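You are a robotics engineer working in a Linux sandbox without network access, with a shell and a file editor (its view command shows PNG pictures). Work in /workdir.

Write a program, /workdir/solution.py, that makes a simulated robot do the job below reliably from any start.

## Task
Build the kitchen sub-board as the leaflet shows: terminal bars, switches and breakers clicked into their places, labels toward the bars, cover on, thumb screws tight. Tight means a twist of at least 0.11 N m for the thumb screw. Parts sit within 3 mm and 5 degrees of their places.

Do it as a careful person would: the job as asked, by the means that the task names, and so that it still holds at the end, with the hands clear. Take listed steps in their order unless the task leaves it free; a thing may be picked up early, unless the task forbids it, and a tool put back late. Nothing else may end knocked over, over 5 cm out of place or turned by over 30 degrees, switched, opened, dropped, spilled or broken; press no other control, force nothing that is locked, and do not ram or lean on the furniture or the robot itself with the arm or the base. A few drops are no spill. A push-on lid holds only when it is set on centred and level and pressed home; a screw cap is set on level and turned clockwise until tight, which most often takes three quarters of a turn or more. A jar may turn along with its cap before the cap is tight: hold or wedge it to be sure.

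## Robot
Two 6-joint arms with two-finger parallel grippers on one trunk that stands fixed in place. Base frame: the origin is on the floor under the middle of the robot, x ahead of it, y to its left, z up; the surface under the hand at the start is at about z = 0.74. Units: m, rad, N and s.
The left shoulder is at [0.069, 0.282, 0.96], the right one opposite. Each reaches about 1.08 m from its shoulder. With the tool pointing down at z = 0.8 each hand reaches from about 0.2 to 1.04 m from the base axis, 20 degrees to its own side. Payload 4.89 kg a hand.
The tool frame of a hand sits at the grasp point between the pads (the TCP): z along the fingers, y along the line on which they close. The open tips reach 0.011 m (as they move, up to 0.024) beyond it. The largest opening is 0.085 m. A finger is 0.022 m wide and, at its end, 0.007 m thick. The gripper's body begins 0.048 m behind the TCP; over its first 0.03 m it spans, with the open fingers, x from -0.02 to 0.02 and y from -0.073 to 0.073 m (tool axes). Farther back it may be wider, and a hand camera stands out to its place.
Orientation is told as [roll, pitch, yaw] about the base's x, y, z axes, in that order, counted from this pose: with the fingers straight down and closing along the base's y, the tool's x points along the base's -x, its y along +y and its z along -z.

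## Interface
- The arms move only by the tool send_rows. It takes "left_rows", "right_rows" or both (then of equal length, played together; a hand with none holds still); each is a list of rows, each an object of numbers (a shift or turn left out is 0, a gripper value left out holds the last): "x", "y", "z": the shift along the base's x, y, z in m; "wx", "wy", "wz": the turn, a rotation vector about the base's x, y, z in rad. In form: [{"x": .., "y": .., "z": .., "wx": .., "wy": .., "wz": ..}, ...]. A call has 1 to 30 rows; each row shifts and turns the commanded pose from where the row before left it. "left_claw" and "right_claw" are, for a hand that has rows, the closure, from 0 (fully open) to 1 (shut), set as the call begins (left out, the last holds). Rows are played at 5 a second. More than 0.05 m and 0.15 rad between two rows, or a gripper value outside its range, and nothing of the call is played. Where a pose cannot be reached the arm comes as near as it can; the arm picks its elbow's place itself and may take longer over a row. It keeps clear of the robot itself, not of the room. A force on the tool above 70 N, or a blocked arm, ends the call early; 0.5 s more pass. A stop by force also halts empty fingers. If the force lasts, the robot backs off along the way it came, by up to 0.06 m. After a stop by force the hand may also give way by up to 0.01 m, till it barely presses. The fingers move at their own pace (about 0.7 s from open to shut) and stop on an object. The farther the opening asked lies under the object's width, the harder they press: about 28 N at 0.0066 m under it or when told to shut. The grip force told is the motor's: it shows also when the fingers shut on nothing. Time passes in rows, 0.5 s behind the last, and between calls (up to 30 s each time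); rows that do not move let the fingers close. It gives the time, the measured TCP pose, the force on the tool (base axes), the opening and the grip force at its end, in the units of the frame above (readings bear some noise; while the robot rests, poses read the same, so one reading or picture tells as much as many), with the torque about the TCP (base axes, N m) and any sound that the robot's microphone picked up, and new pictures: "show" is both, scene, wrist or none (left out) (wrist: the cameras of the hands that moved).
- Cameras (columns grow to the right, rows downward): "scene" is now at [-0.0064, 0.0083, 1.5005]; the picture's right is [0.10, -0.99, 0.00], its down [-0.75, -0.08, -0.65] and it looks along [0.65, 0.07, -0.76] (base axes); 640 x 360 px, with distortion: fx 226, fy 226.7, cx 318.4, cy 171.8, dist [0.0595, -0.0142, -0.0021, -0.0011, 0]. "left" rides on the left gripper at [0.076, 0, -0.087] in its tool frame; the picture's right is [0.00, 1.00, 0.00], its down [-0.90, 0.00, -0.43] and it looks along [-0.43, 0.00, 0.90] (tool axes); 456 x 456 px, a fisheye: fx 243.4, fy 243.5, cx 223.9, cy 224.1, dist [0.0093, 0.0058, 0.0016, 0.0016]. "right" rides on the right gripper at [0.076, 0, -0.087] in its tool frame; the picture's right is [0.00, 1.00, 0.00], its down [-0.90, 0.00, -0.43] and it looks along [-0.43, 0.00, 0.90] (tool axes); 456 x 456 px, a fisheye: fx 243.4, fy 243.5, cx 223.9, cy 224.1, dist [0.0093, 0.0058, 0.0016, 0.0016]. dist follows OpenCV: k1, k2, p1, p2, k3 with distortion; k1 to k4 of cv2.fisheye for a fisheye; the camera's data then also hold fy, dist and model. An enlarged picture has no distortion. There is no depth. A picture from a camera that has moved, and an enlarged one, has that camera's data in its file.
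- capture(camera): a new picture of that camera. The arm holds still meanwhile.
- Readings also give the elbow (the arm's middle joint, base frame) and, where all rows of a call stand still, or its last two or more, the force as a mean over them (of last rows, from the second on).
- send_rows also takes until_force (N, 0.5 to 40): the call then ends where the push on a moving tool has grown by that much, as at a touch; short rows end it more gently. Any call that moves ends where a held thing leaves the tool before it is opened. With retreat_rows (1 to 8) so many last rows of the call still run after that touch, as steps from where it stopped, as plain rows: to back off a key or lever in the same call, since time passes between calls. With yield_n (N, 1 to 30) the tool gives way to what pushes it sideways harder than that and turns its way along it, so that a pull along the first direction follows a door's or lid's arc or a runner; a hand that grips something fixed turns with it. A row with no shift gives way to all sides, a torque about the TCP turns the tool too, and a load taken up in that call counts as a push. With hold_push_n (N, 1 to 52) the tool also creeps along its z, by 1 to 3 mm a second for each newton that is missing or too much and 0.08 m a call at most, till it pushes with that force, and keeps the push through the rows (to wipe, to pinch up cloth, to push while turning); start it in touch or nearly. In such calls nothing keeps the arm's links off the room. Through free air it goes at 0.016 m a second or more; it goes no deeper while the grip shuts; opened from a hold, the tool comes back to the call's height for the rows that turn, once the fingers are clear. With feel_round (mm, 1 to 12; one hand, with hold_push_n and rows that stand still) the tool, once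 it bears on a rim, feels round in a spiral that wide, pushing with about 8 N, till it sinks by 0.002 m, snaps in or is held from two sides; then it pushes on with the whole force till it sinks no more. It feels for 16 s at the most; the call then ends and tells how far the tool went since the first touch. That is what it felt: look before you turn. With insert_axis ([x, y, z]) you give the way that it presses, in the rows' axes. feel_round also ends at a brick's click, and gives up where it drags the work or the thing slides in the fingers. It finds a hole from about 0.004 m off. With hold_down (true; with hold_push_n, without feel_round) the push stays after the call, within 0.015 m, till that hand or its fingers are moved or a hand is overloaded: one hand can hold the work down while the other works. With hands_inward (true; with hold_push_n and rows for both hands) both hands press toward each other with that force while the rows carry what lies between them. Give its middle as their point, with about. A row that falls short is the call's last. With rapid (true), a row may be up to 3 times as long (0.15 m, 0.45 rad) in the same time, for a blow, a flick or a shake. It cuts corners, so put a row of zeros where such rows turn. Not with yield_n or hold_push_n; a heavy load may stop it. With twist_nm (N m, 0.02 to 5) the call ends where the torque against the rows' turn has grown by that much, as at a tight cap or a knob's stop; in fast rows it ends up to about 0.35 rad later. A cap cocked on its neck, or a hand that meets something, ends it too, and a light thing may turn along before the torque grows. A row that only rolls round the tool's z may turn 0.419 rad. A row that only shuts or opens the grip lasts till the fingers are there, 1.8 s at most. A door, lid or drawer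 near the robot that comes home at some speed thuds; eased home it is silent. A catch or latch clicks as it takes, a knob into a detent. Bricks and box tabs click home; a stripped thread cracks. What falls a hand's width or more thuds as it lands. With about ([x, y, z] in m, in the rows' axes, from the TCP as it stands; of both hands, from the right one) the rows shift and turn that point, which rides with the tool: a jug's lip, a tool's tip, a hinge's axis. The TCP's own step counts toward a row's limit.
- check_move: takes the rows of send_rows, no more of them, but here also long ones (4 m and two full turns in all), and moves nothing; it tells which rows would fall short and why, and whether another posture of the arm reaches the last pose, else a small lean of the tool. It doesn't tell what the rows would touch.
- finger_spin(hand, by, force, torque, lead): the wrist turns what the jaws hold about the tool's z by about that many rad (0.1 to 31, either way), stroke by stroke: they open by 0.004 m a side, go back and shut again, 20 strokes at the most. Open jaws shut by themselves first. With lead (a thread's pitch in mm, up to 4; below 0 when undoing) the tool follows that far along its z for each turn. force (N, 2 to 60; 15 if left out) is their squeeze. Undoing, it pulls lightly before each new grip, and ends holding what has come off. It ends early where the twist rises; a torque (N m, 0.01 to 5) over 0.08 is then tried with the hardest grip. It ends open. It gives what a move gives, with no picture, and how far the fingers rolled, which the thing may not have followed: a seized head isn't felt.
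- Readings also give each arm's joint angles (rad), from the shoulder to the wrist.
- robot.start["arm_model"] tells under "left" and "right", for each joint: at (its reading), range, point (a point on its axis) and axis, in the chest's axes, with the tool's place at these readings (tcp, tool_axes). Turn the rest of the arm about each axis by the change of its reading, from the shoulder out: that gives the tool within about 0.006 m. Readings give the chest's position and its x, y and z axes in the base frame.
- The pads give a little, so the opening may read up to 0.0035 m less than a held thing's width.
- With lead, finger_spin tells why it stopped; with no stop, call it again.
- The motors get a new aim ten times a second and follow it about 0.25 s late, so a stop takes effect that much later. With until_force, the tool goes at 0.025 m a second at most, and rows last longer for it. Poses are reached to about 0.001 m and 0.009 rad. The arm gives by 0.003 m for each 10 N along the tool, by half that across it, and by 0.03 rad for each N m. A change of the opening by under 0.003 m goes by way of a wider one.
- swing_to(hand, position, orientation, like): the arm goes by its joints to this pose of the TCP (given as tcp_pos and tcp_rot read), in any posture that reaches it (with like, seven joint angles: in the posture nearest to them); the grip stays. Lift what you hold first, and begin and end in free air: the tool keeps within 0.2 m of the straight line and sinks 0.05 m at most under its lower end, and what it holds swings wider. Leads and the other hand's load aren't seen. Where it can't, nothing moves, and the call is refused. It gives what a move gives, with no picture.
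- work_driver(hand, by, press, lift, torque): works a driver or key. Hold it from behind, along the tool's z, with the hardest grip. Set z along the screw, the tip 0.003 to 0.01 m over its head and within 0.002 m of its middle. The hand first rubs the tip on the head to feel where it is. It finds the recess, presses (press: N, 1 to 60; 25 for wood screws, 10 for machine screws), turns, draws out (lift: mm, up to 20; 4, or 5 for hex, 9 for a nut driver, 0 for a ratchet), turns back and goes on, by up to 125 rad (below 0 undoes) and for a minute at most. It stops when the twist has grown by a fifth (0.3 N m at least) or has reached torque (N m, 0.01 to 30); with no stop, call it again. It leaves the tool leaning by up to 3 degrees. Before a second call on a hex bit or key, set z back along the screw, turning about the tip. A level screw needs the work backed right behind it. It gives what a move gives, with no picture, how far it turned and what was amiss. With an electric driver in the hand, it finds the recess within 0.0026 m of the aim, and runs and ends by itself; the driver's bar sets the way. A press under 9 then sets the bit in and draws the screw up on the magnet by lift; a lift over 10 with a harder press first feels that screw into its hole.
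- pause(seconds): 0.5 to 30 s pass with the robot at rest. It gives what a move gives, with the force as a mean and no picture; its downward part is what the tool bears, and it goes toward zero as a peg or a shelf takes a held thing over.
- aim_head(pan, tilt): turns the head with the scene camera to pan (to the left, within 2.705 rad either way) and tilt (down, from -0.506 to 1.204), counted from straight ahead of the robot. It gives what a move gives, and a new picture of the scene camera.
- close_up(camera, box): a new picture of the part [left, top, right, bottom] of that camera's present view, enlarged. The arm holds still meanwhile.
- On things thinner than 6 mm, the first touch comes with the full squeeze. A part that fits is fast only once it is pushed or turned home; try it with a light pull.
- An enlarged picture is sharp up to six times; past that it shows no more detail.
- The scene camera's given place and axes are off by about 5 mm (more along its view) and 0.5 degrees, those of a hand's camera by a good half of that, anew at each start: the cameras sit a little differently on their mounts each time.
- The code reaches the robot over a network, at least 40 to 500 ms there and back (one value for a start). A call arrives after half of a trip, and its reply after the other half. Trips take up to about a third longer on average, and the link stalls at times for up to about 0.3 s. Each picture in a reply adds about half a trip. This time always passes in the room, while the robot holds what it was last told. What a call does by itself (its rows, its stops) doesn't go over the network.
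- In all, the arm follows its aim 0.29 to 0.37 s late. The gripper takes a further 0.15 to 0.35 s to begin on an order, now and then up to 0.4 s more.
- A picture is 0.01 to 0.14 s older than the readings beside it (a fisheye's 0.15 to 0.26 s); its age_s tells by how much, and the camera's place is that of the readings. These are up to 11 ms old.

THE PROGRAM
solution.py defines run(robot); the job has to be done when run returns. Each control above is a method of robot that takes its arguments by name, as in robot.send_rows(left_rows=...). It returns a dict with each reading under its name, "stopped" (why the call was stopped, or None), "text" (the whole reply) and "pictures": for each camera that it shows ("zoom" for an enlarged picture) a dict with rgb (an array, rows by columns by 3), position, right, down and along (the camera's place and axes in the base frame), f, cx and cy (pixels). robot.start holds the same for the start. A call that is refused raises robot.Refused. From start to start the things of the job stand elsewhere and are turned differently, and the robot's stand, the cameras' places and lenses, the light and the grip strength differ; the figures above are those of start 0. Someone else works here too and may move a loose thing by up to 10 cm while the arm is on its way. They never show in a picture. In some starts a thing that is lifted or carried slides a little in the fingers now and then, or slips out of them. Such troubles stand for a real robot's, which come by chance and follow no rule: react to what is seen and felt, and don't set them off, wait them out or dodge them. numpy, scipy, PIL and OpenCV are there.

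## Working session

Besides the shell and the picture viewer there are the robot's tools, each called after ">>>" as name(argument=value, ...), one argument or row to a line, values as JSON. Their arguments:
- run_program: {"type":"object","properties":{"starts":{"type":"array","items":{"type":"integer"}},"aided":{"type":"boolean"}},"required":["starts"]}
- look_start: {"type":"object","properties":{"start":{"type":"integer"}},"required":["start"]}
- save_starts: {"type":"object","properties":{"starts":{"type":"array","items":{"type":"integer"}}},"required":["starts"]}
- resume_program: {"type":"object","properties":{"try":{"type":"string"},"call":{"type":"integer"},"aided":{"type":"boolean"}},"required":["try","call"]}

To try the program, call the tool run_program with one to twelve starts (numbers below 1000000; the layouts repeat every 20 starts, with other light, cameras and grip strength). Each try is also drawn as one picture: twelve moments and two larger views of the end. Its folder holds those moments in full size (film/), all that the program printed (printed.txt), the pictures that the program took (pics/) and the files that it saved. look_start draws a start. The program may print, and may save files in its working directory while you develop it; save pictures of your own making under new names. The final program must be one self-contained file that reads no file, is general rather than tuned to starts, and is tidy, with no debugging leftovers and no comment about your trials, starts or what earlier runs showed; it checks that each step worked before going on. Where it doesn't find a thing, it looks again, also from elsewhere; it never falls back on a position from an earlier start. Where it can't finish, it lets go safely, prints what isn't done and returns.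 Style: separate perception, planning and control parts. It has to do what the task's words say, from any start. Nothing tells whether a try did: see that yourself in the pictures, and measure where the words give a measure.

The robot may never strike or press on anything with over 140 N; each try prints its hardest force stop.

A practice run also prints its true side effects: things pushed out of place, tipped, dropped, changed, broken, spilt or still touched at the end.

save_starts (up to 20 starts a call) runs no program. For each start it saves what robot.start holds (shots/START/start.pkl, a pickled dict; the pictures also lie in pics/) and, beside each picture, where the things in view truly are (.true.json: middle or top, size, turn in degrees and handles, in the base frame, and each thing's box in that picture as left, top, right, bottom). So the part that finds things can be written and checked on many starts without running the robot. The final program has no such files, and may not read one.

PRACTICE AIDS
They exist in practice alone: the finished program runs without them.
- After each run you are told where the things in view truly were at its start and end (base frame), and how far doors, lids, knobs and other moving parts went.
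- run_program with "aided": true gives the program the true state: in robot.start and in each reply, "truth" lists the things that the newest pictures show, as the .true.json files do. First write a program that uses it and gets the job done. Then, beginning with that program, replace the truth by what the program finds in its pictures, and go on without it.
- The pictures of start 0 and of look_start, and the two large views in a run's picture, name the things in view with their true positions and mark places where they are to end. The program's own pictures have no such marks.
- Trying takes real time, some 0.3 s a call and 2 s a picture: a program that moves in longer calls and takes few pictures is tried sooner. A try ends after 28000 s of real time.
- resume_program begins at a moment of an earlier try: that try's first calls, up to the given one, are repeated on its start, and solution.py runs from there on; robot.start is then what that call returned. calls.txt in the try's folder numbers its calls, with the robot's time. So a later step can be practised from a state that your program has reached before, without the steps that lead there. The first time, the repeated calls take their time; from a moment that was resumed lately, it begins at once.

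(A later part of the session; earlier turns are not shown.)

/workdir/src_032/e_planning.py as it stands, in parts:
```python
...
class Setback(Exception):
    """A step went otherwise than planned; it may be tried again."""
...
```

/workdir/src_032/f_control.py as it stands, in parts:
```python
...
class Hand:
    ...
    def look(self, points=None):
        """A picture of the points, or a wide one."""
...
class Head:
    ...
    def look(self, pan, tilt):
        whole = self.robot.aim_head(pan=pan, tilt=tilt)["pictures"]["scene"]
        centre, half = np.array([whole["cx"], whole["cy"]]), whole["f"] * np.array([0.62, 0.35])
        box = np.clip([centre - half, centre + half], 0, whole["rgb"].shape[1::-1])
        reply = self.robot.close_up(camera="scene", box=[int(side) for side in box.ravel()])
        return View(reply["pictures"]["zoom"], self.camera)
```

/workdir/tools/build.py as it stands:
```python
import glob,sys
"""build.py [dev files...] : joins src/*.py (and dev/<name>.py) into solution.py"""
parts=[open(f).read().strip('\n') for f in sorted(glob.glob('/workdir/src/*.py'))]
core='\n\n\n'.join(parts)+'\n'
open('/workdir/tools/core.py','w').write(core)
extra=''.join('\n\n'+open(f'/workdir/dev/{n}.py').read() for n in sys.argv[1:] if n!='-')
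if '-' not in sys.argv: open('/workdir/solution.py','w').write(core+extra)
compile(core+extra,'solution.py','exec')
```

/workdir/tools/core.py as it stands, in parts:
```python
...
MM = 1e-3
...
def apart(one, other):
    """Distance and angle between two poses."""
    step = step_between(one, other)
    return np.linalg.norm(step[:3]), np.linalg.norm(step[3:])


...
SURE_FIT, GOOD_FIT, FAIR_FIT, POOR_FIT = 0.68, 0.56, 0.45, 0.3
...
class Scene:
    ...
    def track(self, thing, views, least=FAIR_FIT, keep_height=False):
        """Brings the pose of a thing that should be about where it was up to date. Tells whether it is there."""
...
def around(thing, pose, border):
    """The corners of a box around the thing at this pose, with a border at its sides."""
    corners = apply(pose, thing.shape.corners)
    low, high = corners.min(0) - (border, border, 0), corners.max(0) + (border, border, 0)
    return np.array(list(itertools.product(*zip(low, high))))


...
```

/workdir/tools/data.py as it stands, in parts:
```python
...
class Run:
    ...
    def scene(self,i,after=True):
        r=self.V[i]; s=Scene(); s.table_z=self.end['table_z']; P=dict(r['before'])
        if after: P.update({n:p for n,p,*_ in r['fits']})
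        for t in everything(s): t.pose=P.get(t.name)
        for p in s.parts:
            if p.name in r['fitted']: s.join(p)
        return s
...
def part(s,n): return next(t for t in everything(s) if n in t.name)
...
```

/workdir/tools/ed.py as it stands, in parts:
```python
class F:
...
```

```bash
cd /workdir; cat src/a_geometry.py src/b_models.py
```

```text
"""Builds the kitchen sub-board: terminal bars, switches, breakers, cover and thumb screws.

The file has five parts: geometry, models of the things, perception, planning and control.
The job at its end joins them. Poses are 4 x 4 matrices, lengths are in metres unless a
table says millimetres.
"""
import itertools
from collections import Counter, defaultdict
from dataclasses import dataclass, field
from functools import cached_property, lru_cache

import cv2
import numpy as np
from scipy import ndimage, optimize
from scipy.spatial.transform import Rotation

# ======================================================================================
# Geometry
# ======================================================================================

MM = 1e-3
X, Y, Z = np.eye(3)


def frame(axes=None, origin=(0, 0, 0)):
    pose = np.eye(4)
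    if axes is not None:
        pose[:3, :3] = axes
    pose[:3, 3] = origin
    return pose


def shift(x=0.0, y=0.0, z=0.0):
    return frame(origin=(x, y, z))


def turn(vector):
    return frame(Rotation.from_rotvec(vector).as_matrix())


def inv(pose):
    return frame(pose[:3, :3].T, -pose[:3, :3].T @ pose[:3, 3])


def apply(pose, points):
    return np.asarray(points) @ pose[:3, :3].T + pose[:3, 3]


def unit(vectors):
    return vectors / (np.linalg.norm(vectors, axis=-1, keepdims=True) + 1e-12)


def nudge(pose, step):
    """The pose shifted by step[:3] and turned about its own origin by step[3:], in outer axes."""
    return frame(turn(step[3:])[:3, :3] @ pose[:3, :3], pose[:3, 3] + step[:3])


def step_between(start, end):
    """The step for which nudge(start, step) is end."""
    spin = Rotation.from_matrix(end[:3, :3] @ start[:3, :3].T).as_rotvec()
    return np.r_[end[:3, 3] - start[:3, 3], spin]


def apart(one, other):
    """Distance and angle between two poses."""
    step = step_between(one, other)
    return np.linalg.norm(step[:3]), np.linalg.norm(step[3:])


def swing(start, end):
    """The least turn that takes one direction to another."""
    axis = np.cross(start, end)
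    if np.linalg.norm(axis) < 1e-9:
        axis = np.cross(start, Y if abs(start[1]) < 0.9 else X)
    return turn(unit(axis) * angle_between(start, end))


def angle_between(one, other):
    return np.arctan2(np.linalg.norm(np.cross(one, other)), np.dot(one, other))


def line(start, end, length=0.045, angle=0.14):
    """Poses on the straight way from start (left out) to end, no farther apart than given."""
    step = step_between(start, end)
    count = int(max(np.linalg.norm(step[:3]) / length, np.linalg.norm(step[3:]) / angle)) + 1
    return [nudge(start, step * k / count) for k in range(1, count + 1)]


@dataclass
class Solids:
    """Boxes in any attitude, each with the margin that is to stay free around it."""
    poses: np.ndarray
    half: np.ndarray
    margin: np.ndarray

    @staticmethod
    def joined(many):
        return Solids(*(np.concatenate([getattr(s, key) for s in many]) for key in ("poses", "half", "margin")))

    def at(self, poses):
        """A copy of the boxes at each of the poses."""
        poses = np.reshape(poses, (-1, 1, 4, 4))
        return Solids((poses @ self.poses).reshape(-1, 4, 4), np.tile(self.half, (len(poses), 1)),
                      np.tile(self.margin, len(poses)))

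    def slack(self, other, enough=0.01):
        """The least room that is left between the two sets beyond their margins, up to enough."""
        reach, other_reach = (np.einsum("nij,nj->ni", np.abs(s.poses[:, :3, :3]), s.half) + s.margin[:, None]
                              for s in (self, other))
        offset = self.poses[:, None, :3, 3] - other.poses[:, :3, 3]
        i, j = np.nonzero((np.abs(offset) - reach[:, None] - other_reach).max(2) < enough)
        mine, theirs = self.poses[i, :3, :3], other.poses[j, :3, :3]
        a, b = mine.transpose(0, 2, 1), theirs.transpose(0, 2, 1)
        ways = unit(np.concatenate([a, b, np.cross(a[:, :, None], b[:, None]).reshape(-1, 9, 3)], 1))
        gaps = (np.abs(ways @ offset[i, j, :, None]) - np.abs(ways @ mine) @ self.half[i, :, None]
                - np.abs(ways @ theirs) @ other.half[j, :, None])[..., 0]
        gaps = np.where(np.linalg.norm(ways, axis=2) > 0.99, gaps, -np.inf).max(1)
        return (gaps - self.margin[i] - other.margin[j]).min(initial=enough)


class Shape:
    """A rigid thing made of blocks (x0, x1, y0, y1, z0, z1, colour) and upright rods
    (x, y, radius, z0, z1, colour), given in millimetres. Its edges are sampled at spacing,
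    but for those of the vague blocks, whose places are known only roughly."""

    def __init__(self, blocks=(), rods=(), spacing=2.0, vague=()):
        self.pieces = list(blocks), list(rods), list(vague)
        blocks = [*blocks, *vague]
        self.colours = np.array([p[-1] for p in (*blocks, *rods)] + ["nothing"])
        self.spacing = spacing * MM
        self.blocks = np.sort(np.array([b[:6] for b in blocks], float).reshape(-1, 3, 2)) * MM
        self.rods = np.array([r[:5] for r in rods], float).reshape(-1, 5) * MM
        around_rods = [[(x - r, x + r), (y - r, y + r), (z0, z1)] for x, y, r, z0, z1 in self.rods]
        self.spans = np.r_[self.blocks, np.reshape(around_rods, (-1, 3, 2))]
        self.corners = np.array([corner for span in self.spans for corner in itertools.product(*span)])
        self.middle = (self.corners.min(0) + self.corners.max(0)) / 2
        self.radius = np.linalg.norm(self.corners - self.middle, axis=1).max()

    def with_part(self, shape, pose, loosely):
        """This shape with another joined to it, not turned. If that sits loosely, its blocks are vague,
        and so are those under it, whose edges would be mistaken for its own."""
        blocks, rods, vague = map(list, self.pieces)
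        x, y, z = pose[:3, 3] / MM
        blocks += [(*np.add(b[:6], (x, x, y, y, z, z)), b[6]) for b in shape.pieces[0]]
        rods += [(*np.add(r[:5], (x, y, 0, z, z)), r[5]) for r in shape.pieces[1]]
        if loosely:
            corners = apply(pose, shape.corners) / MM
            low, high = np.repeat([corners.min(0) * (1, 1, 0), corners.max(0)], 2, axis=1)
            vague += [b for b in blocks if np.allclose(np.clip(b[:6], low, high), b[:6])]
        return Shape([b for b in blocks if b not in vague], rods, self.spacing / MM, vague)

    def solids(self, margin=0.0):
        poses = np.array([shift(*span.mean(1)) for span in self.spans])
        return Solids(poses, np.diff(self.spans)[..., 0] / 2, np.broadcast_to(margin, len(poses)))

    def cast(self, eye, rays):
        """For each ray: how far it runs, which piece it meets (-1: none) and on which side."""
        rate = 1 / np.where(np.abs(rays) < 1e-12, 1e-12, rays)
        entry = np.zeros((len(rays), len(self.blocks)))
        leave, side = entry + np.inf, entry.astype(int) - 1
        for axis in range(3):
            one, two = (rate[:, axis, None] * (self.blocks[:, axis, k] - eye[axis]) for k in (0, 1))
            near = np.minimum(one, two)
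            side[near > entry] = axis
            entry, leave = np.maximum(entry, near), np.minimum(leave, np.maximum(one, two))
        depth = np.where((entry < leave) & (side >= 0), entry, np.inf)
        if len(self.rods):
            off = eye[:2] - self.rods[:, :2]
            a = (rays[:, :2] ** 2).sum(1)[:, None] + 1e-15
            b = rays[:, :2] @ off.T
            square = b * b - a * ((off ** 2).sum(1) - self.rods[:, 2] ** 2)
            root = np.sqrt(np.maximum(square, 0))
            one, two = ((self.rods[:, k] - eye[2]) * rate[:, 2:] for k in (3, 4))
            cap, wall = np.minimum(one, two), (-b - root) / a
            entry = np.maximum(cap, wall)
            met = (square > 0) & (entry > 0) & (entry < np.minimum((root - b) / a, np.maximum(one, two)))
            depth = np.c_[depth, np.where(met, entry, np.inf)]
            side = np.c_[side, np.where(cap > wall, 2, 3)]
        piece, ray = depth.argmin(1), np.arange(len(rays))
        depth = depth[ray, piece]
        return depth, np.where(np.isfinite(depth), piece, -1), side[ray, piece]

    def _stations(self, start, end):
        count = int((end - start) / self.spacing)
        return start + (np.arange(count) + 0.5) / max(count, 1) * (end - start)

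    @cached_property
    def _fixed_edges(self):
        rows = []
        for span, axis in itertools.product(self.blocks[:len(self.pieces[0])], range(3)):
            along, one, two = np.roll(span, -axis, 0)
            for point in itertools.product(self._stations(*along), one, two):
                rows.append([*np.roll(point, axis), *np.eye(3)[axis]])
        for x, y, radius, *ends in self.rods:
            count = max(12, int(2 * np.pi * radius / self.spacing))
            for z, angle in itertools.product(ends, np.arange(count) * 2 * np.pi / count):
                cos, sin = np.cos(angle), np.sin(angle)
                rows.append([x + radius * cos, y + radius * sin, z, -sin, cos, 0])
        return np.array(rows)

    def edges(self, eye):
        """Points on all edges and on the rods' outlines as seen from eye, and their directions."""
        rows = []
        for x, y, radius, z0, z1 in self.rods:
            facing = np.arctan2(eye[1] - y, eye[0] - x)
            spread = np.arccos(min(1.0, radius / (np.hypot(eye[0] - x, eye[1] - y) + 1e-9)))
            for angle, z in itertools.product((facing - spread, facing + spread), self._stations(z0, z1)):
                rows.append([x + radius * np.cos(angle), y + radius * np.sin(angle), z, *Z])
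        rows = np.r_[self._fixed_edges, np.reshape(rows, (-1, 6))]
        return rows[:, :3], rows[:, 3:]


class Card(Shape):
    """A thing made of flat convex panels (corners, front colour, back colour). The blocks only enclose it."""

    def __init__(self, panels, blocks, spacing):
        super().__init__(blocks, spacing=spacing)
        self.panels = [np.array(panel[0], float) * MM for panel in panels]
        self.colours = np.array([colour for panel in panels for colour in panel[1:]] + ["nothing"])
        self.corners = np.concatenate(self.panels)

    def cast(self, eye, rays):
        depth, piece = np.full(len(rays), np.inf), np.full(len(rays), -1)
        for index, corners in enumerate(self.panels):
            sides = np.roll(corners, -1, 0) - corners
            normal = unit(np.cross(*sides[:2]))
            inward, height = np.cross(normal, sides), (eye - corners[0]) @ normal
            run = -height / (rays @ normal + 1e-12)
            met = ((eye + run[:, None] * rays) @ inward.T > (corners * inward).sum(1)).all(1)
            met &= (run > 0) & (run < depth)
            depth[met], piece[met] = run[met], 2 * index + (height < 0)
        return depth, piece, piece

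    @cached_property
    def _fixed_edges(self):
        return np.array([[*(start + run * unit(end - start)), *unit(end - start)]
                         for corners in self.panels for start, end in zip(corners, np.roll(corners, -1, 0))
                         for run in self._stations(0, np.linalg.norm(end - start))])
# ======================================================================================
# Models of the things and of the hand (millimetres, z up from a thing's underside)
# ======================================================================================

RAIL_Y, BARS_Y, POST_X = -14, 55, 96
FLOOR_Z, POST_Z = 24, 70.7
COVER_Z, COVER_TOP = 35, 38
SCREW_HEAD, SCREW_TRAVEL = 18.3 * MM, 5 * MM


@dataclass(eq=False)
class Thing:
    """Something on the table. Its pose is None while it is not known."""
    name: str
    shape: Shape
    colour: str                 # by which it is looked for
    ups: tuple = (Z,)           # own directions that point up in its usual resting poses
    symmetry: int = 1           # turns about z in which it looks the same
    margin: float = 0.0         # room to be kept around it
    pose: np.ndarray = None
    last_place: np.ndarray = None

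    def lose(self):
        """Notes that it is no longer where it was."""
        if self.pose is not None:
            self.last_place, self.pose = self.middle, None

    @property
    def spins(self):
        """The turns after which it looks the same."""
        return [turn(Z * 2 * np.pi * k / self.symmetry) for k in range(self.symmetry)]

    @property
    def is_round(self):
        return self.symmetry > 2

    @property
    def middle(self):
        return apply(self.pose, self.shape.middle)


@dataclass(eq=False)
class Part(Thing):
    """A thing that is to be fitted to the back box."""
    seat: np.ndarray = None     # its place in the box's frame
    lead_in: tuple = (0, 0, 0)  # from the seat to where the last push begins
    push: float = 0.0           # the force that takes it home
    mouth: float = 0.0          # for one that sits loosely: the height over its seat under which it is guided
    lean: float = 0.55          # how far the hand may lean while fitting it
    pinches: tuple = ()         # (axis, block, cost): blocks that the pads may pinch along an axis
    rests: tuple = (Z,)         # own directions that may point up when it is set down, best first
    tumbles: bool = True        # whether it may land any way up when it falls
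    clicked: bool = False

    @property
    def odd_ups(self):
        """Own directions that may point up after a fall, but for those that look the same."""
        ups = [np.array(up, float) for up in itertools.product((-1, 0, 1), repeat=3) if 0 < np.abs(up).sum() < 3]
        if not self.tumbles:
            ups = [Z + 0.3 * unit(up * (1, 1, 0)) for up in ups if up[2] == 0 or up[2] == np.abs(up).sum()]
        if self.symmetry > 1:
            ups = [up for up in ups if tuple(up[:2]) >= (0, 0) and not (self.is_round and up[1])]
        return [unit(up) for up in ups]


def mirrored(blocks, axis):
    """The blocks and their mirror images across the plane x = 0 or y = 0."""
    signs = [-1 if k // 2 == axis else 1 for k in range(6)]
    return [*blocks, *((*np.multiply(b[:6], signs), b[6]) for b in blocks)]


def walls(x, y, thickness, z0, z1, colour):
    """Four walls, standing inside the rectangle with these half sides."""
    return (mirrored([(x - thickness, x, -y, y, z0, z1, colour)], 0)
            + mirrored([(thickness - x, x - thickness, y - thickness, y, z0, z1, colour)], 1))


def back_box():
    blocks = [(-130, 130, -95, 95, 0, 18, "board"), (-110, 110, -80, 80, 18, FLOOR_Z, "grey"),
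              (-84, 84, RAIL_Y - 17.6, RAIL_Y + 17.6, FLOOR_Z, 29.8, "steel"),
              *walls(112, 82, 2.6, 18, 41, "grey")]
    for x, side in itertools.product(range(-72, 73, 18), (-1, 1)):
        blocks.append((x - 1.6, x + 1.6, RAIL_Y + 20 * side, RAIL_Y + 40 * side, FLOOR_Z, 30, "grey"))
    for x, colour in ((-42, "blue"), (42, "green")):
        for end in (-1, 1):
            blocks.append((x + 30.6 * end, x + 33.5 * end, BARS_Y - 10.5, BARS_Y + 10.5, FLOOR_Z, 30.6, colour))
            blocks += [(x + 14 * end, x + 30.6 * end, BARS_Y + 7.6 * side, BARS_Y + 10.5 * side, FLOOR_Z, 30.6, colour)
                       for side in (-1, 1)]
    rods = [(x, RAIL_Y, radius, bottom, POST_Z + lift, colour) for x in (-POST_X, POST_X)
            for radius, bottom, lift, colour in ((7, FLOOR_Z, 0, "grey"), (4.4, 70, 0.05, "brass"),
                                                 (2.45, 70, 0.1, "dark"))]
    return Thing("back box", Shape(blocks, rods, spacing=3), "grey")


def switch(name, colour, x, half):
    """A main switch or trip switch (two ways wide) or a breaker (one way wide)."""
    poles = (-9, 9) if half > 9 else (0,)
    body = (-half, half, -40.8, 40.8, 6.8, 43.5, "white")
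    nose = (-half, half, -22.3, 22.3, 43.5, 67.5, colour)
    label = half - (1.8 if half > 9 else 0.6)
    blocks = [body, nose, (2.3 - half, half - 2.3, -13.8, -7, 67.5, 75.2, "dark"),
              (-label, label, 6.1, 21.4, 67, 67.6, "label"),
              *mirrored([(pole - 6.3, pole + 6.3, 18.3, 39.6, 0, 6.8, "white") for pole in poles], 1)]
    if colour == "slate":
        blocks.append((4, 13, -2, 4, 67.5, 70.7, "yellow"))
    rods = [(pole, y, 3.6, 43, 43.6, "steel") for pole in poles for y in (-32, 32)]
    return Part(name, Shape(blocks, rods), colour, ups=(Z, X, -X), seat=shift(x * MM, RAIL_Y * MM, FLOOR_Z * MM),
                lead_in=(2.5 * MM, 0, 10 * MM), push=22,
                pinches=((1, nose, 0), (0, (*body[:5], nose[5]), 1)), rests=(Z, X, -X, Y, -Y))


def terminal_bar(colour, x):
    body = (-29.8, 29.8, -6.9, 6.9, 0, 19, colour)
    shape = Shape([body, (-27, 27, -4, 4, 19, 25.1, "brass")],
                  [(8.62 * (k - 2.5), 0, 2.8, 25.1, 25.7, "steel") for k in range(6)], spacing=1.5)
    return Part(f"{colour} terminal bar", shape, colour, ups=(Z, Y), symmetry=2,
                seat=shift(x * MM, BARS_Y * MM, FLOOR_Z * MM), lead_in=(0, 0, 11 * MM), push=12,
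                pinches=((1, body, 0), (0, body, 0.6), (2, (-24, 24, -4, 4, 0, 25.7), 1)), rests=(Z, Y, -Y))


def cover():
    strip = (-71.8, 71.8, 30.4, 43.7, COVER_TOP, 55, "label")
    plate = (COVER_TOP - 2, COVER_TOP, "white")
    blocks = [strip, (-72.7, 72.7, -86, -37.4, *plate), (-72.7, 72.7, 9.2, 86, *plate),
              *mirrored([(72.7, 116, -86, 86, *plate)], 0), *walls(116, 86, 2.8, 0, plate[0], "white")]
    rods = [(x, RAIL_Y, 3.0, plate[0], COVER_TOP + 0.1, "dark") for x in (-POST_X, POST_X)]
    return Part("cover", Shape(blocks, rods, spacing=3), "white", seat=shift(z=COVER_Z * MM),
                lead_in=(0, 0, 27 * MM), push=2.5, mouth=18 * MM, lean=0.3, pinches=((1, strip, 0),),
                tumbles=False)


def thumb_screw(name, x):
    rods = [(0, 0, 2.5, 0, 14, "steel"), (0, 0, 8, 14, 28, "dark"), (0, 0, 9.2, 15.5, 26.8, "dark")]
    return Part(name, Shape(rods=rods, spacing=1.0), "dark", ups=(Z, X, -Z), symmetry=12,
                seat=shift(x * MM, RAIL_Y * MM, (POST_Z - 6) * MM), lead_in=(0, 0, 13 * MM), push=2.5,
                mouth=8.3 * MM, lean=1.0, pinches=((1, (-6, 6, -9.2, 9.2, 15, 27), 0),), rests=(X,))


def parts_board(name):
    return Thing(name, Shape([(-125, 125, -150, 150, 0, 9, "board")], spacing=5), "board", symmetry=2, margin=1 * MM)


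def screw_block():
    """The wooden block on one of the parts boards, in that board's frame."""
    return Thing("block", Shape([(-112, -6, 73, 104, 9, 27, "block")]), "block", margin=1 * MM)


def leaflet_stand(name, front):
    """A leaning sheet on a base plate, with two gussets behind it."""
    half, foot, slope, top, gusset = 210, 96.5, 0.51, 265, 180

    def on_sheet(x, z):
        return x, slope * z - foot, z

    panels = [([on_sheet(-half, 0), on_sheet(half, 0), on_sheet(half, top), on_sheet(-half, top)], front, "paper"),
              ([(-half, -foot, 1), (half, -foot, 1), (half, foot, 1), (-half, foot, 1)], "paper", "paper"),
              *(([on_sheet(x, 0), (x, foot - 4, 0), on_sheet(x, gusset)], "paper", "paper") for x in (-126, 126))]
    blocks = [(-half, half, -foot, foot, 0, 3, "paper")]
    for z0, z1 in itertools.pairwise(np.linspace(0, top, 19)):
        blocks.append((-half, half, slope * z0 - foot, slope * z1 - foot, z0, z1, "paper"))
    for z0, z1 in itertools.pairwise(np.linspace(0, gusset, 9)):
        back = np.interp(z0, (0, gusset), (foot, slope * gusset - foot))
        blocks += mirrored([(125, 127, slope * z1 - foot, back, z0, z1, "paper")], 0)
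    return Thing(name, Card(panels, blocks, spacing=8), "paper", margin=4 * MM)


def leaflet_parts():
    """The parts in the order of the leaflet's steps."""
    return [terminal_bar("blue", -42), terminal_bar("green", 42),
            switch("main switch", "red", -54, 17.4), switch("trip switch", "slate", -18, 17.4),
            switch("hob breaker", "purple", 9, 8.4), switch("oven breaker", "orange", 27, 8.4),
            switch("socket breaker", "teal", 45, 8.4), switch("light breaker", "yellow", 63, 8.4),
            cover(), thumb_screw("first thumb screw", -POST_X), thumb_screw("second thumb screw", POST_X)]


WIDEST = 0.085
PAD_WIDTH, PAD_LENGTH = 0.022, 0.0375


def fingertip(opening):
    """How far the fingertips reach beyond the TCP."""
    return float(np.interp(opening, (0.02, 0.045, 0.06, WIDEST), (0.024, 0.022, 0.019, 0.011)))


@lru_cache(maxsize=None)
def _hand_shape(opening_mm):
    pad, tip = opening_mm / 2, fingertip(opening_mm * MM) / MM
    finger = [(-11, 11, pad, pad + 7, tip - 37.5, tip, "finger"),
              (-8, 8, pad + 7, pad + 13.5, tip - 40, tip - 5.5, "finger"),
              (-14, 14, pad, pad + 31, tip - 58, tip - 38, "link"),
              (-19.5, 19.5, min(pad, 20), max(pad + 31, 68), -92, tip - 58, "link")]
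    body = [(-20, 20, -40, 40, -100, -46, "body"), (-38, 38, -38, 38, -190, -94, "body"),
            (-55, -29, -17, 17, -135, -77, "body"), (63, 100, -17, 17, -114, -76, "body"),
            (38, 75, -12, 12, -128, -98, "body")]
    return Shape(mirrored(finger, 1) + body)


def hand_shape(opening):
    """The gripper with its camera, in the tool's frame."""
    return _hand_shape(round(opening / MM * 2) / 2)
```

```bash
cd /workdir; export OMP_NUM_THREADS=1 OPENBLAS_NUM_THREADS=1
cat > tools/e1.py <<'E'
from ed import F
with F('d') as r:
    r("SURE_FIT, GOOD_FIT, FAIR_FIT, POOR_FIT = 0.68, 0.56, 0.45, 0.3","SURE_FIT, GOOD_FIT, FAIR_FIT, WEAK_FIT, POOR_FIT = 0.68, 0.56, 0.45, 0.39, 0.3")
with F('g') as r:
    r("""        if not any(scene.track(scene.box, [hand.look(around(part, before @ part.seat, b))]) for b in (border, 0.15)):
            raise Setback("the box is not where it was")
        return apart(before, scene.box.pose)[0] < 4 * MM
""","""        for width, least in ((border, FAIR_FIT), (0.15, WEAK_FIT)):
            if scene.track(scene.box, [hand.look(around(part, before @ part.seat, width))], least):
                return apart(before, scene.box.pose)[0] < 4 * MM
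        raise Setback("the box is not where it was")
""")
E
PYTHONPATH=tools python tools/e1.py; python tools/names.py; python tools/build.py log; cat src/e_planning.py src/f_control.py
```

```text
undefined set()
unused []
long []
# ======================================================================================
# Planning
# ======================================================================================

DOWN = frame(np.diag([-1.0, 1.0, -1.0]))    # the tool's axes with the fingers straight down
CRUISE = 0.125                              # over the table, for the lowest point that travels
MOST_LEAN, MOST_REGRASPS = 1.0, 2
RELEASE_GAP = 2.5 * MM
STROKE = 1.5                                # as far as the fingers can roll beside a switch
MARGINS = {"finger": 1 * MM, "link": 2 * MM, "body": 6 * MM}


class Setback(Exception):
    """A step went otherwise than planned; it may be tried again."""


def beam(start, end, half, beyond):
    """A box around a link's axis: its pose and its half sides."""
    pose = shift(*(start + end) / 2) @ swing(Z, unit(end - start))
    return pose, (half, half, np.linalg.norm(end - start) / 2 + beyond)


class Arm:
    """Where an arm can put its hand, elbow up, and where its links then are."""
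    UPPER, FORE, INSET, WRIST, HAND = 0.425, 0.392, 0.134, 0.1, 0.242
    MOST_SPAN, MOST_ROLL = 0.811, 2.85
    OTHERS_ROOM = 0.29      # around the other arm's shoulder

    def __init__(self, name):
        self.name, self.side = name, 1 if name == "left" else -1
        self.base = np.array([0.06, 0.42 * self.side, 0.96])

    def _wrist(self, place, pointing):
        """The wrist's centre, the normal of the arm's plane, and the direction of the link before the hand."""
        centre = place - self.HAND * pointing
        x, y, _ = centre - self.base
        heading = np.arctan2(y, x) + self.side * np.arcsin(min(1.0, self.INSET / np.hypot(x, y)))
        across = np.array([-np.sin(heading), np.cos(heading), 0])
        return centre, across, unit(np.cross(pointing, across))

    def roll(self, pose):
        """The last joint's angle at this pose of the tool."""
        ahead = self._wrist(pose[:3, 3], pose[:3, 2])[2]
        return np.arctan2(-pose[:3, 0] @ np.cross(ahead, pose[:3, 2]), -pose[:3, 0] @ ahead)

    def pose_at(self, place, pointing, roll):
        ahead = self._wrist(place, pointing)[2]
        x = -np.cos(roll) * ahead - np.sin(roll) * np.cross(ahead, pointing)
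        return frame(np.column_stack([x, np.cross(pointing, x), pointing]), place)

    def links(self, pose):
        """The wrist and forearm as solids, or None if the pose is out of reach."""
        centre, across, ahead = self._wrist(pose[:3, 3], pose[:3, 2])
        bend = centre - self.WRIST * ahead
        end = bend + self.side * self.INSET * across
        out = end - self.base
        span = np.linalg.norm(out)
        crowding = np.hypot(*(centre - self.base * (1, -1, 1))[:2]) < self.OTHERS_ROOM
        if crowding or not 0.22 < span < self.MOST_SPAN or abs(self.roll(pose)) > self.MOST_ROLL:
            return None
        along = (self.UPPER ** 2 - self.FORE ** 2 + span ** 2) / (2 * span)
        elbow = self.base + (along * out + np.sqrt(self.UPPER ** 2 - along ** 2) * np.cross(out, across)) / span
        poses, half = zip(beam(centre + 0.05 * pose[:3, 2], centre, 0.04, 0.045), beam(centre, bend, 0.038, 0.045),
                          beam(bend, end, 0.038, 0.045), beam(end, elbow, 0.04, 0.04))
        return Solids(np.array(poses), np.array(half), np.full(4, 8 * MM))

    def sweep(self, start, end):
        """Close-set poses from start (left out) to end, on which the last joint turns steadily."""
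        rolls = self.roll(start), self.roll(end)
        turning = abs(rolls[1] - rolls[0]) + angle_between(start[:3, 2], end[:3, 2])
        count = int(max(apart(start, end)[0] / 0.0149, turning / 0.06)) + 1
        return [self.pose_at((1 - t) * start[:3, 3] + t * end[:3, 3], unit((1 - t) * start[:3, 2] + t * end[:3, 2]),
                             (1 - t) * rolls[0] + t * rolls[1]) for t in np.arange(1, count + 1) / count]


@lru_cache(maxsize=None)
def hand_solids(opening):
    shape = hand_shape(opening)
    return shape.solids(np.array([MARGINS[kind] for kind in shape.colours[:-1]]))


@dataclass
class Rig:
    """An arm, its hand's opening, and the solids of what it holds in the tool's frame."""
    arm: Arm
    opening: float
    load: Solids = None

    @property
    def solids(self):
        hand = hand_solids(round(self.opening, 4))
        return Solids.joined([hand, self.load]) if self.load else hand

    def slack(self, poses, obstacles, enough=0.01):
        """The least spare room at these poses, up to enough; -1 if one is out of reach."""
        links = [self.arm.links(pose) for pose in poses]
        if not all(links):
            return -1.0
        return Solids.joined([self.solids.at(poses), *links]).slack(obstacles, enough)

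    def lowest(self, pose):
        solids = self.solids.at(pose)
        return (solids.poses[:, 2, 3] - (np.abs(solids.poses[:, 2, :3]) * solids.half).sum(1)).min()


def perches(rig, pose, table_z):
    """Poses over this one at travelling height, drawn back towards the shoulder more and more, or else away."""
    rise = max(0.0, table_z + CRUISE - rig.lowest(pose))
    back = unit((rig.arm.base - pose[:3, 3]) * (1, 0.3, 0))
    return [shift(*(distance * back + rise * Z)) @ pose
            for distance in (0, 0.025, 0.05, 0.1, 0.17, 0.26, -0.06, -0.14)]


def perch(rig, pose, scene, obstacles):
    """The free pose at travelling height that is nearest to this one."""
    return max(perches(rig, pose, scene.table_z), key=lambda p: min(rig.slack([p], obstacles), 0))


def route(rig, start, goal, scene, obstacles):
    """Waypoints to the goal: straight if it is near, else up, across and down."""
    allowed = min(0.0, max(rig.slack([start], obstacles), -0.02), max(rig.slack([goal], obstacles), -0.002)) - 0.5 * MM

    def free(*stops):
        return all(rig.slack(rig.arm.sweep(a, b), obstacles) >= allowed for a, b in zip(stops, stops[1:]))

    def ways_up(pose):
        ways = []
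        for top in perches(rig, pose, scene.table_z):
            rise = top[2, 3] - pose[2, 3]
            ways += [stops for stops in ([pose, shift(z=share * rise) @ pose, top] for share in (1, 0.4, 0))
                     if free(*stops)][:1]
        return ways

    if np.hypot(*(goal - start)[:2, 3]) < 0.06 and apart(start, goal)[1] < 0.3 and free(start, goal):
        return [goal]
    ways_out = ways_up(start) or [[start, perch(rig, start, scene, obstacles)]]
    pairs = itertools.product(enumerate(ways_out), enumerate(ways_up(goal)))
    for (_, out), (_, into) in sorted(pairs, key=lambda pair: pair[0][0] + pair[1][0]):
        if free(out[-1], into[-1]):
            return out[1:] + into[::-1]
    raise Setback("there is no free way")


@dataclass(eq=False)
class Grasp:
    tool: np.ndarray    # the tool's pose in the part's frame
    width: float
    reach: float        # of the fingertips beyond the TCP
    cost: float


def face_grasps(part, axis, block, extra_cost):
    """Grasps that pinch a block of the part along an axis, from all around and at many depths."""
    span = np.reshape(block[:6], (3, 2)) * MM
    closing, width = np.eye(3)[axis], span[axis, 1] - span[axis, 0]
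    stations = [[span[k].mean()] if k == axis else np.arange(span[k, 0] + MM / 2, span[k, 1], MM) for k in range(3)]
    face = np.array(list(itertools.product(*stations)))
    enough, reach = min(0.25 * len(face), 100), fingertip(width)
    for tilt in np.radians(np.arange(-180, 180, 15)):
        pointing = apply(turn(closing * tilt), -Z if axis < 2 else -Y)
        sideways = np.cross(closing, pointing)
        for depth, offset in itertools.product(np.arange(-16, 15, 2) * MM, np.arange(-12, 13, 3) * MM):
            tip = span.mean(1) + depth * pointing + offset * sideways
            behind = (tip - face) @ pointing
            touched = face[(behind > 0) & (behind < PAD_LENGTH) & (np.abs((face - tip) @ sideways) < PAD_WIDTH / 2)]
            if len(touched) >= enough:
                lever = np.hypot(*(touched.mean(0) - span.mean(1))[:2])
                cost = extra_cost + 0.6 * np.log(400 / min(len(touched), 400)) + 40 * lever + 15 * abs(offset)
                for sign in (1, -1):
                    axes = np.column_stack([sign * sideways, sign * closing, pointing])
                    yield Grasp(frame(axes, tip - reach * pointing), width, reach, cost)


@lru_cache(maxsize=None)
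def grasps(part):
    return [grasp for pinch in part.pinches for grasp in face_grasps(part, *pinch)]


@lru_cache(maxsize=None)
def suits(part, grasp):
    """Whether nothing of the hand but its pads meets the part."""
    hand = hand_solids(round(grasp.width + 2.6 * MM, 4)).at(grasp.tool @ shift(z=1.2 * MM))
    return hand.slack(part.shape.solids()) > 0


def standoff(part, tool, opening):
    """How far the tool, at this pose in the part's frame, has to draw back to be clear of the part."""
    return fingertip(opening) - apply(inv(tool), part.shape.corners)[:, 2].min() + 12 * MM


def lean(tool):
    return np.arccos(np.clip(-tool[..., 2, 2], -1, 1))


def tightness(slack):
    return max(0.0, 1 - slack / (5 * MM)) ** 2


def pick_cost(arm, part, pose, grasp, obstacles):
    """The cost of picking the part from this pose, and the opening to come with; None if it cannot be done."""
    tool = pose @ grasp.tool
    closed = Rig(arm, grasp.width).slack([tool @ shift(z=MM), shift(z=0.025) @ tool], obstacles)
    if closed < 0:
        return None
    options = []
    for gap, cost in ((7 * MM, 0), (3.5 * MM, 0.5)):
        opening = min(grasp.width + 2 * gap, WIDEST)
        back = standoff(part, grasp.tool, opening)
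        slack = Rig(arm, opening).slack([tool @ shift(z=-share * back) for share in (0, 0.5, 1)], obstacles)
        if slack >= 0:
            options.append((cost + tightness(min(slack, closed)) + 0.03 * arm.roll(tool) ** 2, opening))
        if slack > 2 * MM:
            break
    return min(options, default=None)


def put_cost(arm, tool, width, obstacles):
    """The cost of letting go with the tool at this pose; None if it cannot be done."""
    poses = [tool, tool @ shift(z=-0.03), shift(z=0.025) @ tool, shift(z=0.06) @ tool]
    slack = Rig(arm, width + 2 * RELEASE_GAP).slack(poses, obstacles)
    if slack >= 0:
        slack = min(slack, Rig(arm, width).slack([tool], obstacles))
    return tightness(slack) + 0.03 * arm.roll(tool) ** 2 if slack >= 0 else None


def best_put(arm, targets, tool, width, obstacles):
    """Of the part's target poses, the one that suits a hold (the tool in the part's frame), with its cost."""
    best = None
    for target in sorted(targets, key=lambda t: abs(arm.roll(t @ tool)))[:8]:
        cost = put_cost(arm, target @ tool, width, obstacles)
        if cost is not None and (best is None or cost < best[0]):
            best = cost, target
            if cost < 0.3:
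                break
    return best


def free_places(scene, part):
    """A few level places on the table or on a board with room for the part and the fingers, best first."""
    radius = np.hypot(*part.shape.corners[:, :2].T).max() + 8 * MM
    obstacles, near = scene.obstacles(part), (part.middle + scene.box.middle) / 2
    places = []
    for x, y in itertools.product(np.arange(0.38, 0.8, 0.02), scene.box.pose[1, 3] + np.arange(-0.44, 0.45, 0.02)):
        z, level = scene.table_z, scene.area[0, 1] + 2 * radius < y < scene.area[1, 1] - 2 * radius
        for board in (board for board in scene.boards if board.pose is not None):
            outside = (np.abs(apply(inv(board.pose), (x, y, z))[:2]) - board.shape.spans[0, :2, 1]).max()
            level &= abs(outside) > radius + 5 * MM
            z += board.shape.spans[0, 2, 1] * (outside < 0)
        column = Solids(shift(x, y, z + 0.2)[None], np.array([[radius, radius, 0.1]]), np.zeros(1))
        foot = Solids(shift(x, y, z + 0.06)[None], np.array([[radius, radius, 0.048]]), np.zeros(1))
        above = Solids(*(values[obstacles.poses[:, 2, 3] > z] for values in vars(obstacles).values()))
        room = Solids.joined([column, foot]).slack(above, 0.07) if level else -1
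        if room > 0:
            places.append((np.hypot(x - near[0], y - near[1]) + abs(x - 0.55) - 6 * room, (x, y, z)))
    chosen = []
    for _, place in sorted(places):
        if len(chosen) < 4 and all(np.hypot(*np.subtract(place, other)[:2]) > 0.1 for other in chosen):
            chosen.append(place)
    return chosen


def turned_around(part, up, place):
    """The poses in which the part may rest at the place with that direction up."""
    return [resting(part.shape, up, yaw, np.array(place)) for yaw in np.arange(12) * np.pi / 6]


def level_spin(part, pose):
    """The turn of a round part about its axis that makes its y axis level."""
    slope_x, slope_y = pose[2, :2]
    if not part.is_round or np.hypot(slope_x, slope_y) < 0.3:
        return frame()
    return turn(Z * np.arctan2(slope_y, slope_x))


def clears_ground(part, pose, options):
    """For each grasp, whether the fingertips stay over the ground that the part rests on at this pose."""
    tools = pose @ np.array([grasp.tool for grasp in options])
    tips = tools[:, 2, 3] + tools[:, 2, 2] * [grasp.reach for grasp in options]
    return tips - np.abs(tools[:, 2, 0]) * PAD_WIDTH / 2 > apply(pose, part.shape.corners)[:, 2].min()


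@dataclass
class Goal:
    """Poses that a part may be taken to; they differ by turns about the upright."""
    targets: list
    is_seat: bool = False
    puts: dict = field(default_factory=dict)    # best_put for each (arm, grasp) that has been tried


@dataclass
class Transfer:
    """How a part is to be picked and where it then goes."""
    cost: float
    arm: Arm
    tool: np.ndarray    # the tool's pose in the part's frame
    width: float
    opening: float
    target: np.ndarray
    to_seat: bool


class Planner:
    """Finds the way of a part to its seat that takes the fewest regrasps."""

    def __init__(self, scene, part, arms):
        self.scene, self.part, self.arms = scene, part, arms
        self.obstacles = scene.obstacles(part)
        self.seat = Goal([scene.box.pose @ part.seat @ spin for spin in part.spins], is_seat=True)
        self.stopovers = {}

    def _queue(self, pose, goal, shunned):
        """The (cost, arm, spin, grasp) with which the hand leans no more than it may, cheapest first."""
        part, options = self.part, grasps(self.part)
        tools = np.array([grasp.tool for grasp in options])
        put_lean = lean(goal.targets[0] @ tools)
        costs = np.array([grasp.cost for grasp in options]) + (3 if goal.is_seat else 1) * put_lean ** 2
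        costs += 0.4 * goal.is_seat * (tools[:, :2, 0] @ part.lead_in[:2] < 0)  # the camera sees more on the free side
        can_put = put_lean < (part.lean if goal.is_seat else MOST_LEAN)
        can_put &= clears_ground(part, goal.targets[0], options)
        queue = []
        for spin in (level_spin(part, pose) @ spin for spin in part.spins):
            picks = pose @ spin @ tools
            fine = np.flatnonzero(can_put & (lean(picks) < MOST_LEAN) & clears_ground(part, pose @ spin, options))
            totals = costs + lean(picks) ** 2
            for failed in shunned:
                totals += 2 * (np.abs(picks[:, :3, 1] @ failed[:3, 1]) > 0.9) * (picks[:, :3, 2] @ failed[:3, 2] > 0.95)
            for arm in self.arms:
                crossing = 0.7 * (arm.side * (pose[1, 3] - self.scene.box.pose[1, 3]) < 0)
                queue += [(totals[k] + crossing, arm, spin, options[k]) for k in fine]
        return sorted(queue, key=lambda entry: entry[0])

    def best_transfer(self, pose, goal, shunned=(), choices=30):
        """The cheapest of the first few transfers from the pose to the goal that can be done, or None."""
        found, hopeless = [], set()
        for cost, arm, spin, grasp in self._queue(pose, goal, shunned):
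            if len(found) >= choices or any(cost > transfer.cost for transfer in found):
                break
            bearing = arm, id(spin), grasp.tool[:3, :3].tobytes()
            if bearing in hopeless or goal.puts.get((arm, grasp), True) is None or not suits(self.part, grasp):
                continue
            pick = pick_cost(arm, self.part, pose @ spin, grasp, self.obstacles)
            if not pick:
                drawn_back = pose @ spin @ grasp.tool @ shift(z=-0.015)
                if Rig(arm, grasp.width).slack([drawn_back], self.obstacles) < -6 * MM:
                    hopeless.add(bearing)
                continue
            if (arm, grasp) not in goal.puts:
                goal.puts[arm, grasp] = best_put(arm, goal.targets, grasp.tool, grasp.width, self.obstacles)
            if goal.puts[arm, grasp]:
                put, target = goal.puts[arm, grasp]
                found.append(Transfer(cost + pick[0] + put, arm, spin @ grasp.tool, grasp.width, pick[1],
                                      target @ inv(spin), goal.is_seat))
        return min(found, key=lambda transfer: transfer.cost, default=None)

    def _stopover(self, regrasps, rest, place):
        """The poses at the place from which the part gets to its seat with so many regrasps. Those are
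        preferred from which it also does when it ends up turned a little. A screw is let go with its shank
        somewhat raised, as it cannot be turned farther from standing on its head, and settles by itself."""
        part, up = self.part, self.part.rests[rest]
        onward = list(self.goals(regrasps - 1, [place]))
        good = np.array([any(self.best_transfer(pose, goal, choices=1) for goal in onward)
                         for pose in turned_around(part, up, place)])
        safe = good & np.roll(good, 1) & np.roll(good, -1)
        poses = turned_around(part, unit(up - 0.268 * Z) if part.is_round else up, place)
        return Goal(list(itertools.compress(poses, safe if safe.any() else good)))

    def goals(self, regrasps, places):
        """Where the part may be taken so that it gets to its seat with so many regrasps."""
        if not regrasps:
            yield self.seat
            return
        for key in itertools.product([regrasps], range(len(self.part.rests)), places):
            if key not in self.stopovers:
                self.stopovers[key] = self._stopover(*key)
            if self.stopovers[key].targets:
                yield self.stopovers[key]

    def _all_goals(self):
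        """The goals from the best on. The last ones only bring the part into the open, any way up."""
        yield self.seat
        places = free_places(self.scene, self.part)
        for regrasps in range(1, MOST_REGRASPS + 1):
            yield from self.goals(regrasps, places)
        for place, up in itertools.product(places[:2], (Z, X, -X, Y, -Y, -Z)):
            yield Goal(turned_around(self.part, up, place))

    def first_transfer(self, shunned):
        for goal in self._all_goals():
            transfer = self.best_transfer(self.part.pose, goal, shunned)
            if transfer:
                return transfer
        raise Setback("there is no way to grasp it")


def plan_turning(scene, screw, arms):
    """The arm that turns a thumb screw, and its tool's pose in the box's frame in the middle of a stroke."""
    options, obstacles = [], scene.obstacles(scene.box)
    for arm, yaw in itertools.product(arms, (0, np.pi)):
        tool = shift(*screw.seat[:2, 3], (COVER_Z + COVER_TOP + 6) * MM + fingertip(SCREW_HEAD)) @ turn(Z * yaw) @ DOWN
        pose = scene.box.pose @ tool
        if Rig(arm, 0.03).slack([pose @ turn(Z * STROKE * share) for share in (-0.5, 0, 0.5)], obstacles) > 0:
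            options.append((abs(arm.roll(pose)) - 10 * arm.side * pose[1, 3], arm, tool))
    if not options:
        raise Setback("neither hand can turn it")
    return min(options, key=lambda option: option[0])[1:]
# ======================================================================================
# Control
# ======================================================================================

ROW_KEYS = ("x", "y", "z", "wx", "wy", "wz")
STILL = np.zeros(6)
# Twists in N m: one that shows a screw to be tight in spite of the reading's noise, and one that leaves no doubt.
TIGHT, FIRM = 0.125, 0.18
WIDE_BOX = (96, 40, 352, 296)   # the part of a hand camera's picture that the fingers leave free


def thinned(start, poses):
    """As few of the close-set poses as keep each step within a row's limits."""
    kept = [start]
    for pose, following in zip(poses, poses[1:]):
        distance, angle = apart(kept[-1], following)
        if distance > 0.046 or angle > 0.135:
            kept.append(pose)
    return kept[1:] + poses[-1:]


class Hand:
    """One arm's hand: its readings, its camera and its motions."""

    def __init__(self, robot, name):
        self.robot, self.name = robot, name
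        self.arm, self.camera = Arm(name), Camera()
        self.load = self.hold = self.width = None   # what it holds, that thing's pose in the tool, how wide
        self._read(robot.start)
        self.aim = self.pose                        # the commanded pose, from which the rows count
        picture = robot.start["pictures"].get(name) or robot.capture(camera=name)["pictures"][name]
        self.mount = inv(self.pose) @ stated_pose(picture)
        self.lens = picture["f"], np.array([picture["cx"], picture["cy"]]), picture["rgb"].shape[0]

    def _moved_to(self, pose):
        self.pose = pose
        if self.load:
            self.load.pose = pose @ self.hold

    def _read(self, reply):
        axes = Rotation.from_euler("xyz", reply[f"{self.name}_tcp_rot"]).as_matrix()
        self._moved_to(frame(axes, reply[f"{self.name}_tcp_pos"]) @ DOWN)
        self.opening = reply[f"{self.name}_opening"]
        self.force = np.array(reply[f"{self.name}_force"])
        self.twist = -self.pose[:3, 2] @ reply[f"{self.name}_wrist_torque"]     # against a clockwise turn

    @property
    def rig(self):
        load = self.load.shape.solids(2 * MM).at(self.hold) if self.load else None
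        return Rig(self.arm, self.opening, load)

    def _send(self, steps, opening=None, **options):
        """Plays the steps as rows. Tells whether the call was stopped."""
        options[f"{self.name}_rows"] = [dict(zip(ROW_KEYS, map(float, step))) for step in steps]
        if opening is not None:
            options[f"{self.name}_claw"] = float(np.clip(1 - opening / WIDEST, 0, 1))
        try:
            reply = self.robot.send_rows(**options)
        except self.robot.Refused as refusal:
            raise Setback(f"a move was refused: {refusal}") from refusal
        self._read(reply)
        for step in steps:
            self.aim = nudge(self.aim, step)
        if "hold_push_n" in options:
            self.aim[2, 3] = self.pose[2, 3]
        self._correct_aim(bool(reply["stopped"]), np.any(steps))
        for sound in ("snap", "pop"):
            if self.load and sound in str(reply.get("heard")):
                self.load.clicked = sound == "snap"
        if self.load and (self.opening < self.width - 5 * MM or "left the tool" in str(reply["stopped"])):
            self.width = self.opening
            if self.opening < 2 * MM or reply["stopped"]:
                self.load.lose()
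                self.load = None
            raise Setback("it slipped in the fingers")
        return bool(reply["stopped"])

    def _correct_aim(self, stopped, has_moved):
        """The arm scatters about its aim and gives under load, so a reading corrects the aim only in part,
        unless the rows were cut short."""
        scatter = step_between(self.aim, self.pose)
        fell_short = np.linalg.norm(scatter[:3]) > 6 * MM or np.linalg.norm(scatter[3:]) > 0.03
        if stopped or np.linalg.norm(self.force) < 8:
            self.aim = nudge(self.aim, scatter * (1 if stopped or fell_short else 0.2 * has_moved))

    def _play(self, poses, rest, **options):
        steps = [step_between(a, b) for a, b in zip([self.aim, *poses], poses)]
        return self._send(steps + [STILL] * rest, **options)

    def follow(self, waypoints):
        """Goes through the waypoints in free air and comes to rest."""
        stops = [self.aim, *waypoints]
        poses = [pose for a, b in zip(stops, stops[1:]) if max(apart(a, b)) > 1e-4
                 for pose in thinned(a, self.arm.sweep(a, b))]
        while poses:
            now, poses = line(self.aim, poses[0], 0.049, 0.148) + poses[1:24], poses[24:]
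            self._play(now, 0 if poses else 3)
            if apart(self.pose, now[-1])[0] > 0.012:
                raise Setback("the arm fell short")

    def feel(self, goal, force, length=5 * MM):
        """Goes straight to the goal unless the push grows by the force. Tells whether it did."""
        distance, angle = apart(self.aim, goal)
        poses = line(self.aim, goal, max(length, distance / 28), max(0.04, angle / 28))
        return self._play(poses, 0, until_force=force)

    def press(self, z, force):
        """Pushes straight down with the force, towards the height z, and then takes the pressure off."""
        if not self.feel(shift(z=z - (4 + 0.7 * force) * MM - self.aim[2, 3]) @ self.aim, force, 0.15 * MM * force):
            self._play(line(self.aim, self.pose, 5 * MM), 1)

    def jiggle(self):
        """Lets the load sink under a light push while the hand draws small circles."""
        circles = [shift(*apply(turn(Z * k * np.pi / 3), X * 1.2 * MM)) @ self.aim for k in range(23)]
        self._play([*circles, self.aim], 0, hold_push_n=1.5, insert_axis=[0, 0, -1])

    def spread(self, opening):
        """Sets the fingers to an opening; what they held is let go."""
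        self.load = None
        if abs(opening - self.opening) > 1.5 * MM:
            self._send([STILL] * 2, opening)

    def take(self, part, width):
        """Shuts the fingers on the part."""
        before = self.opening
        if self._send([STILL] * 3, 0.0):    # a stop halts the fingers
            self._send([STILL] * 3, 0.0)
        if abs(self.opening - width) > 2.5 * MM:
            self.spread(before)
            raise Setback("the fingers did not shut on it as planned")
        self.load, self.hold, self.width = part, inv(self.pose) @ part.pose, width

    def roll_to(self, goal, opening, pace=0.4, **options):
        """Sets the fingers, then rolls the hand about its own axis to the goal. Tells whether it was stopped."""
        angle = step_between(self.aim, goal)[3:] @ goal[:3, 2]
        count = int(abs(angle) / pace) + 1
        rolls = [np.r_[0, 0, 0, goal[:3, 2] * angle / count]] * count
        return self._send([STILL, step_between(self.aim, goal @ turn(-Z * angle)), *rolls], opening, **options)

    def stroke(self, middle, width):
        """Turns a knob clockwise by one stroke. Tells whether it resists."""
        self.roll_to(middle @ turn(-Z * STROKE / 2), width + 2 * RELEASE_GAP)
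        return self.roll_to(middle @ turn(Z * STROKE / 2), 0.0, 0.2, twist_nm=FIRM) or self.twist > 0.7 * TIGHT

    def wring(self, middle, width, step=0.06):
        """One stroke in small steps, until the twist is firm or the fingers have slipped round the knob.
        Returns the greatest twist that lasted for some steps."""
        self.roll_to(middle @ turn(-Z * STROKE / 2), width + 2 * RELEASE_GAP)
        self._send([STILL] * 2, 0.0)
        twists, lasting = [0.0] * 3, 0.0
        for _ in range(int(STROKE / step)):
            self._send([np.r_[0, 0, 0, middle[:3, 2] * step]])
            twists.append(self.twist)
            lasting = max(lasting, np.mean(twists[-4:]))
            if lasting > FIRM:
                break
        return lasting

    def look(self, points=None):
        """A picture of the points, or a wide one."""
        box = WIDE_BOX
        if points is not None:
            f, centre, size = self.lens
            local = apply(inv(self.pose @ self.mount), points)
            pixels = centre + f * unit(local[:, :2]) * np.arctan2(np.hypot(*local[:, :2].T), local[:, 2])[:, None]
            low, high = np.clip([pixels.min(0), pixels.max(0)], 50, size - 50)
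            half = max((high - low).max() / 2, 38)
            middle = np.clip((low + high) / 2, half + 30, size - half - 30)
            box = np.clip([*(middle - half), *(middle + half)], 0, size)
        picture = self.robot.close_up(camera=self.name, box=[int(side) for side in box])["pictures"]["zoom"]
        self._moved_to(stated_pose(picture) @ inv(self.mount))
        return View(picture, self.camera, [(hand_shape(self.opening), self.pose)])


class Head:
    def __init__(self, robot):
        self.robot, self.camera = robot, Camera()

    def look(self, pan, tilt):
        whole = self.robot.aim_head(pan=pan, tilt=tilt)["pictures"]["scene"]
        centre, half = np.array([whole["cx"], whole["cy"]]), whole["f"] * np.array([0.62, 0.35])
        box = np.clip([centre - half, centre + half], 0, whole["rgb"].shape[1::-1])
        reply = self.robot.close_up(camera="scene", box=[int(side) for side in box.ravel()])
        return View(reply["pictures"]["zoom"], self.camera)
```

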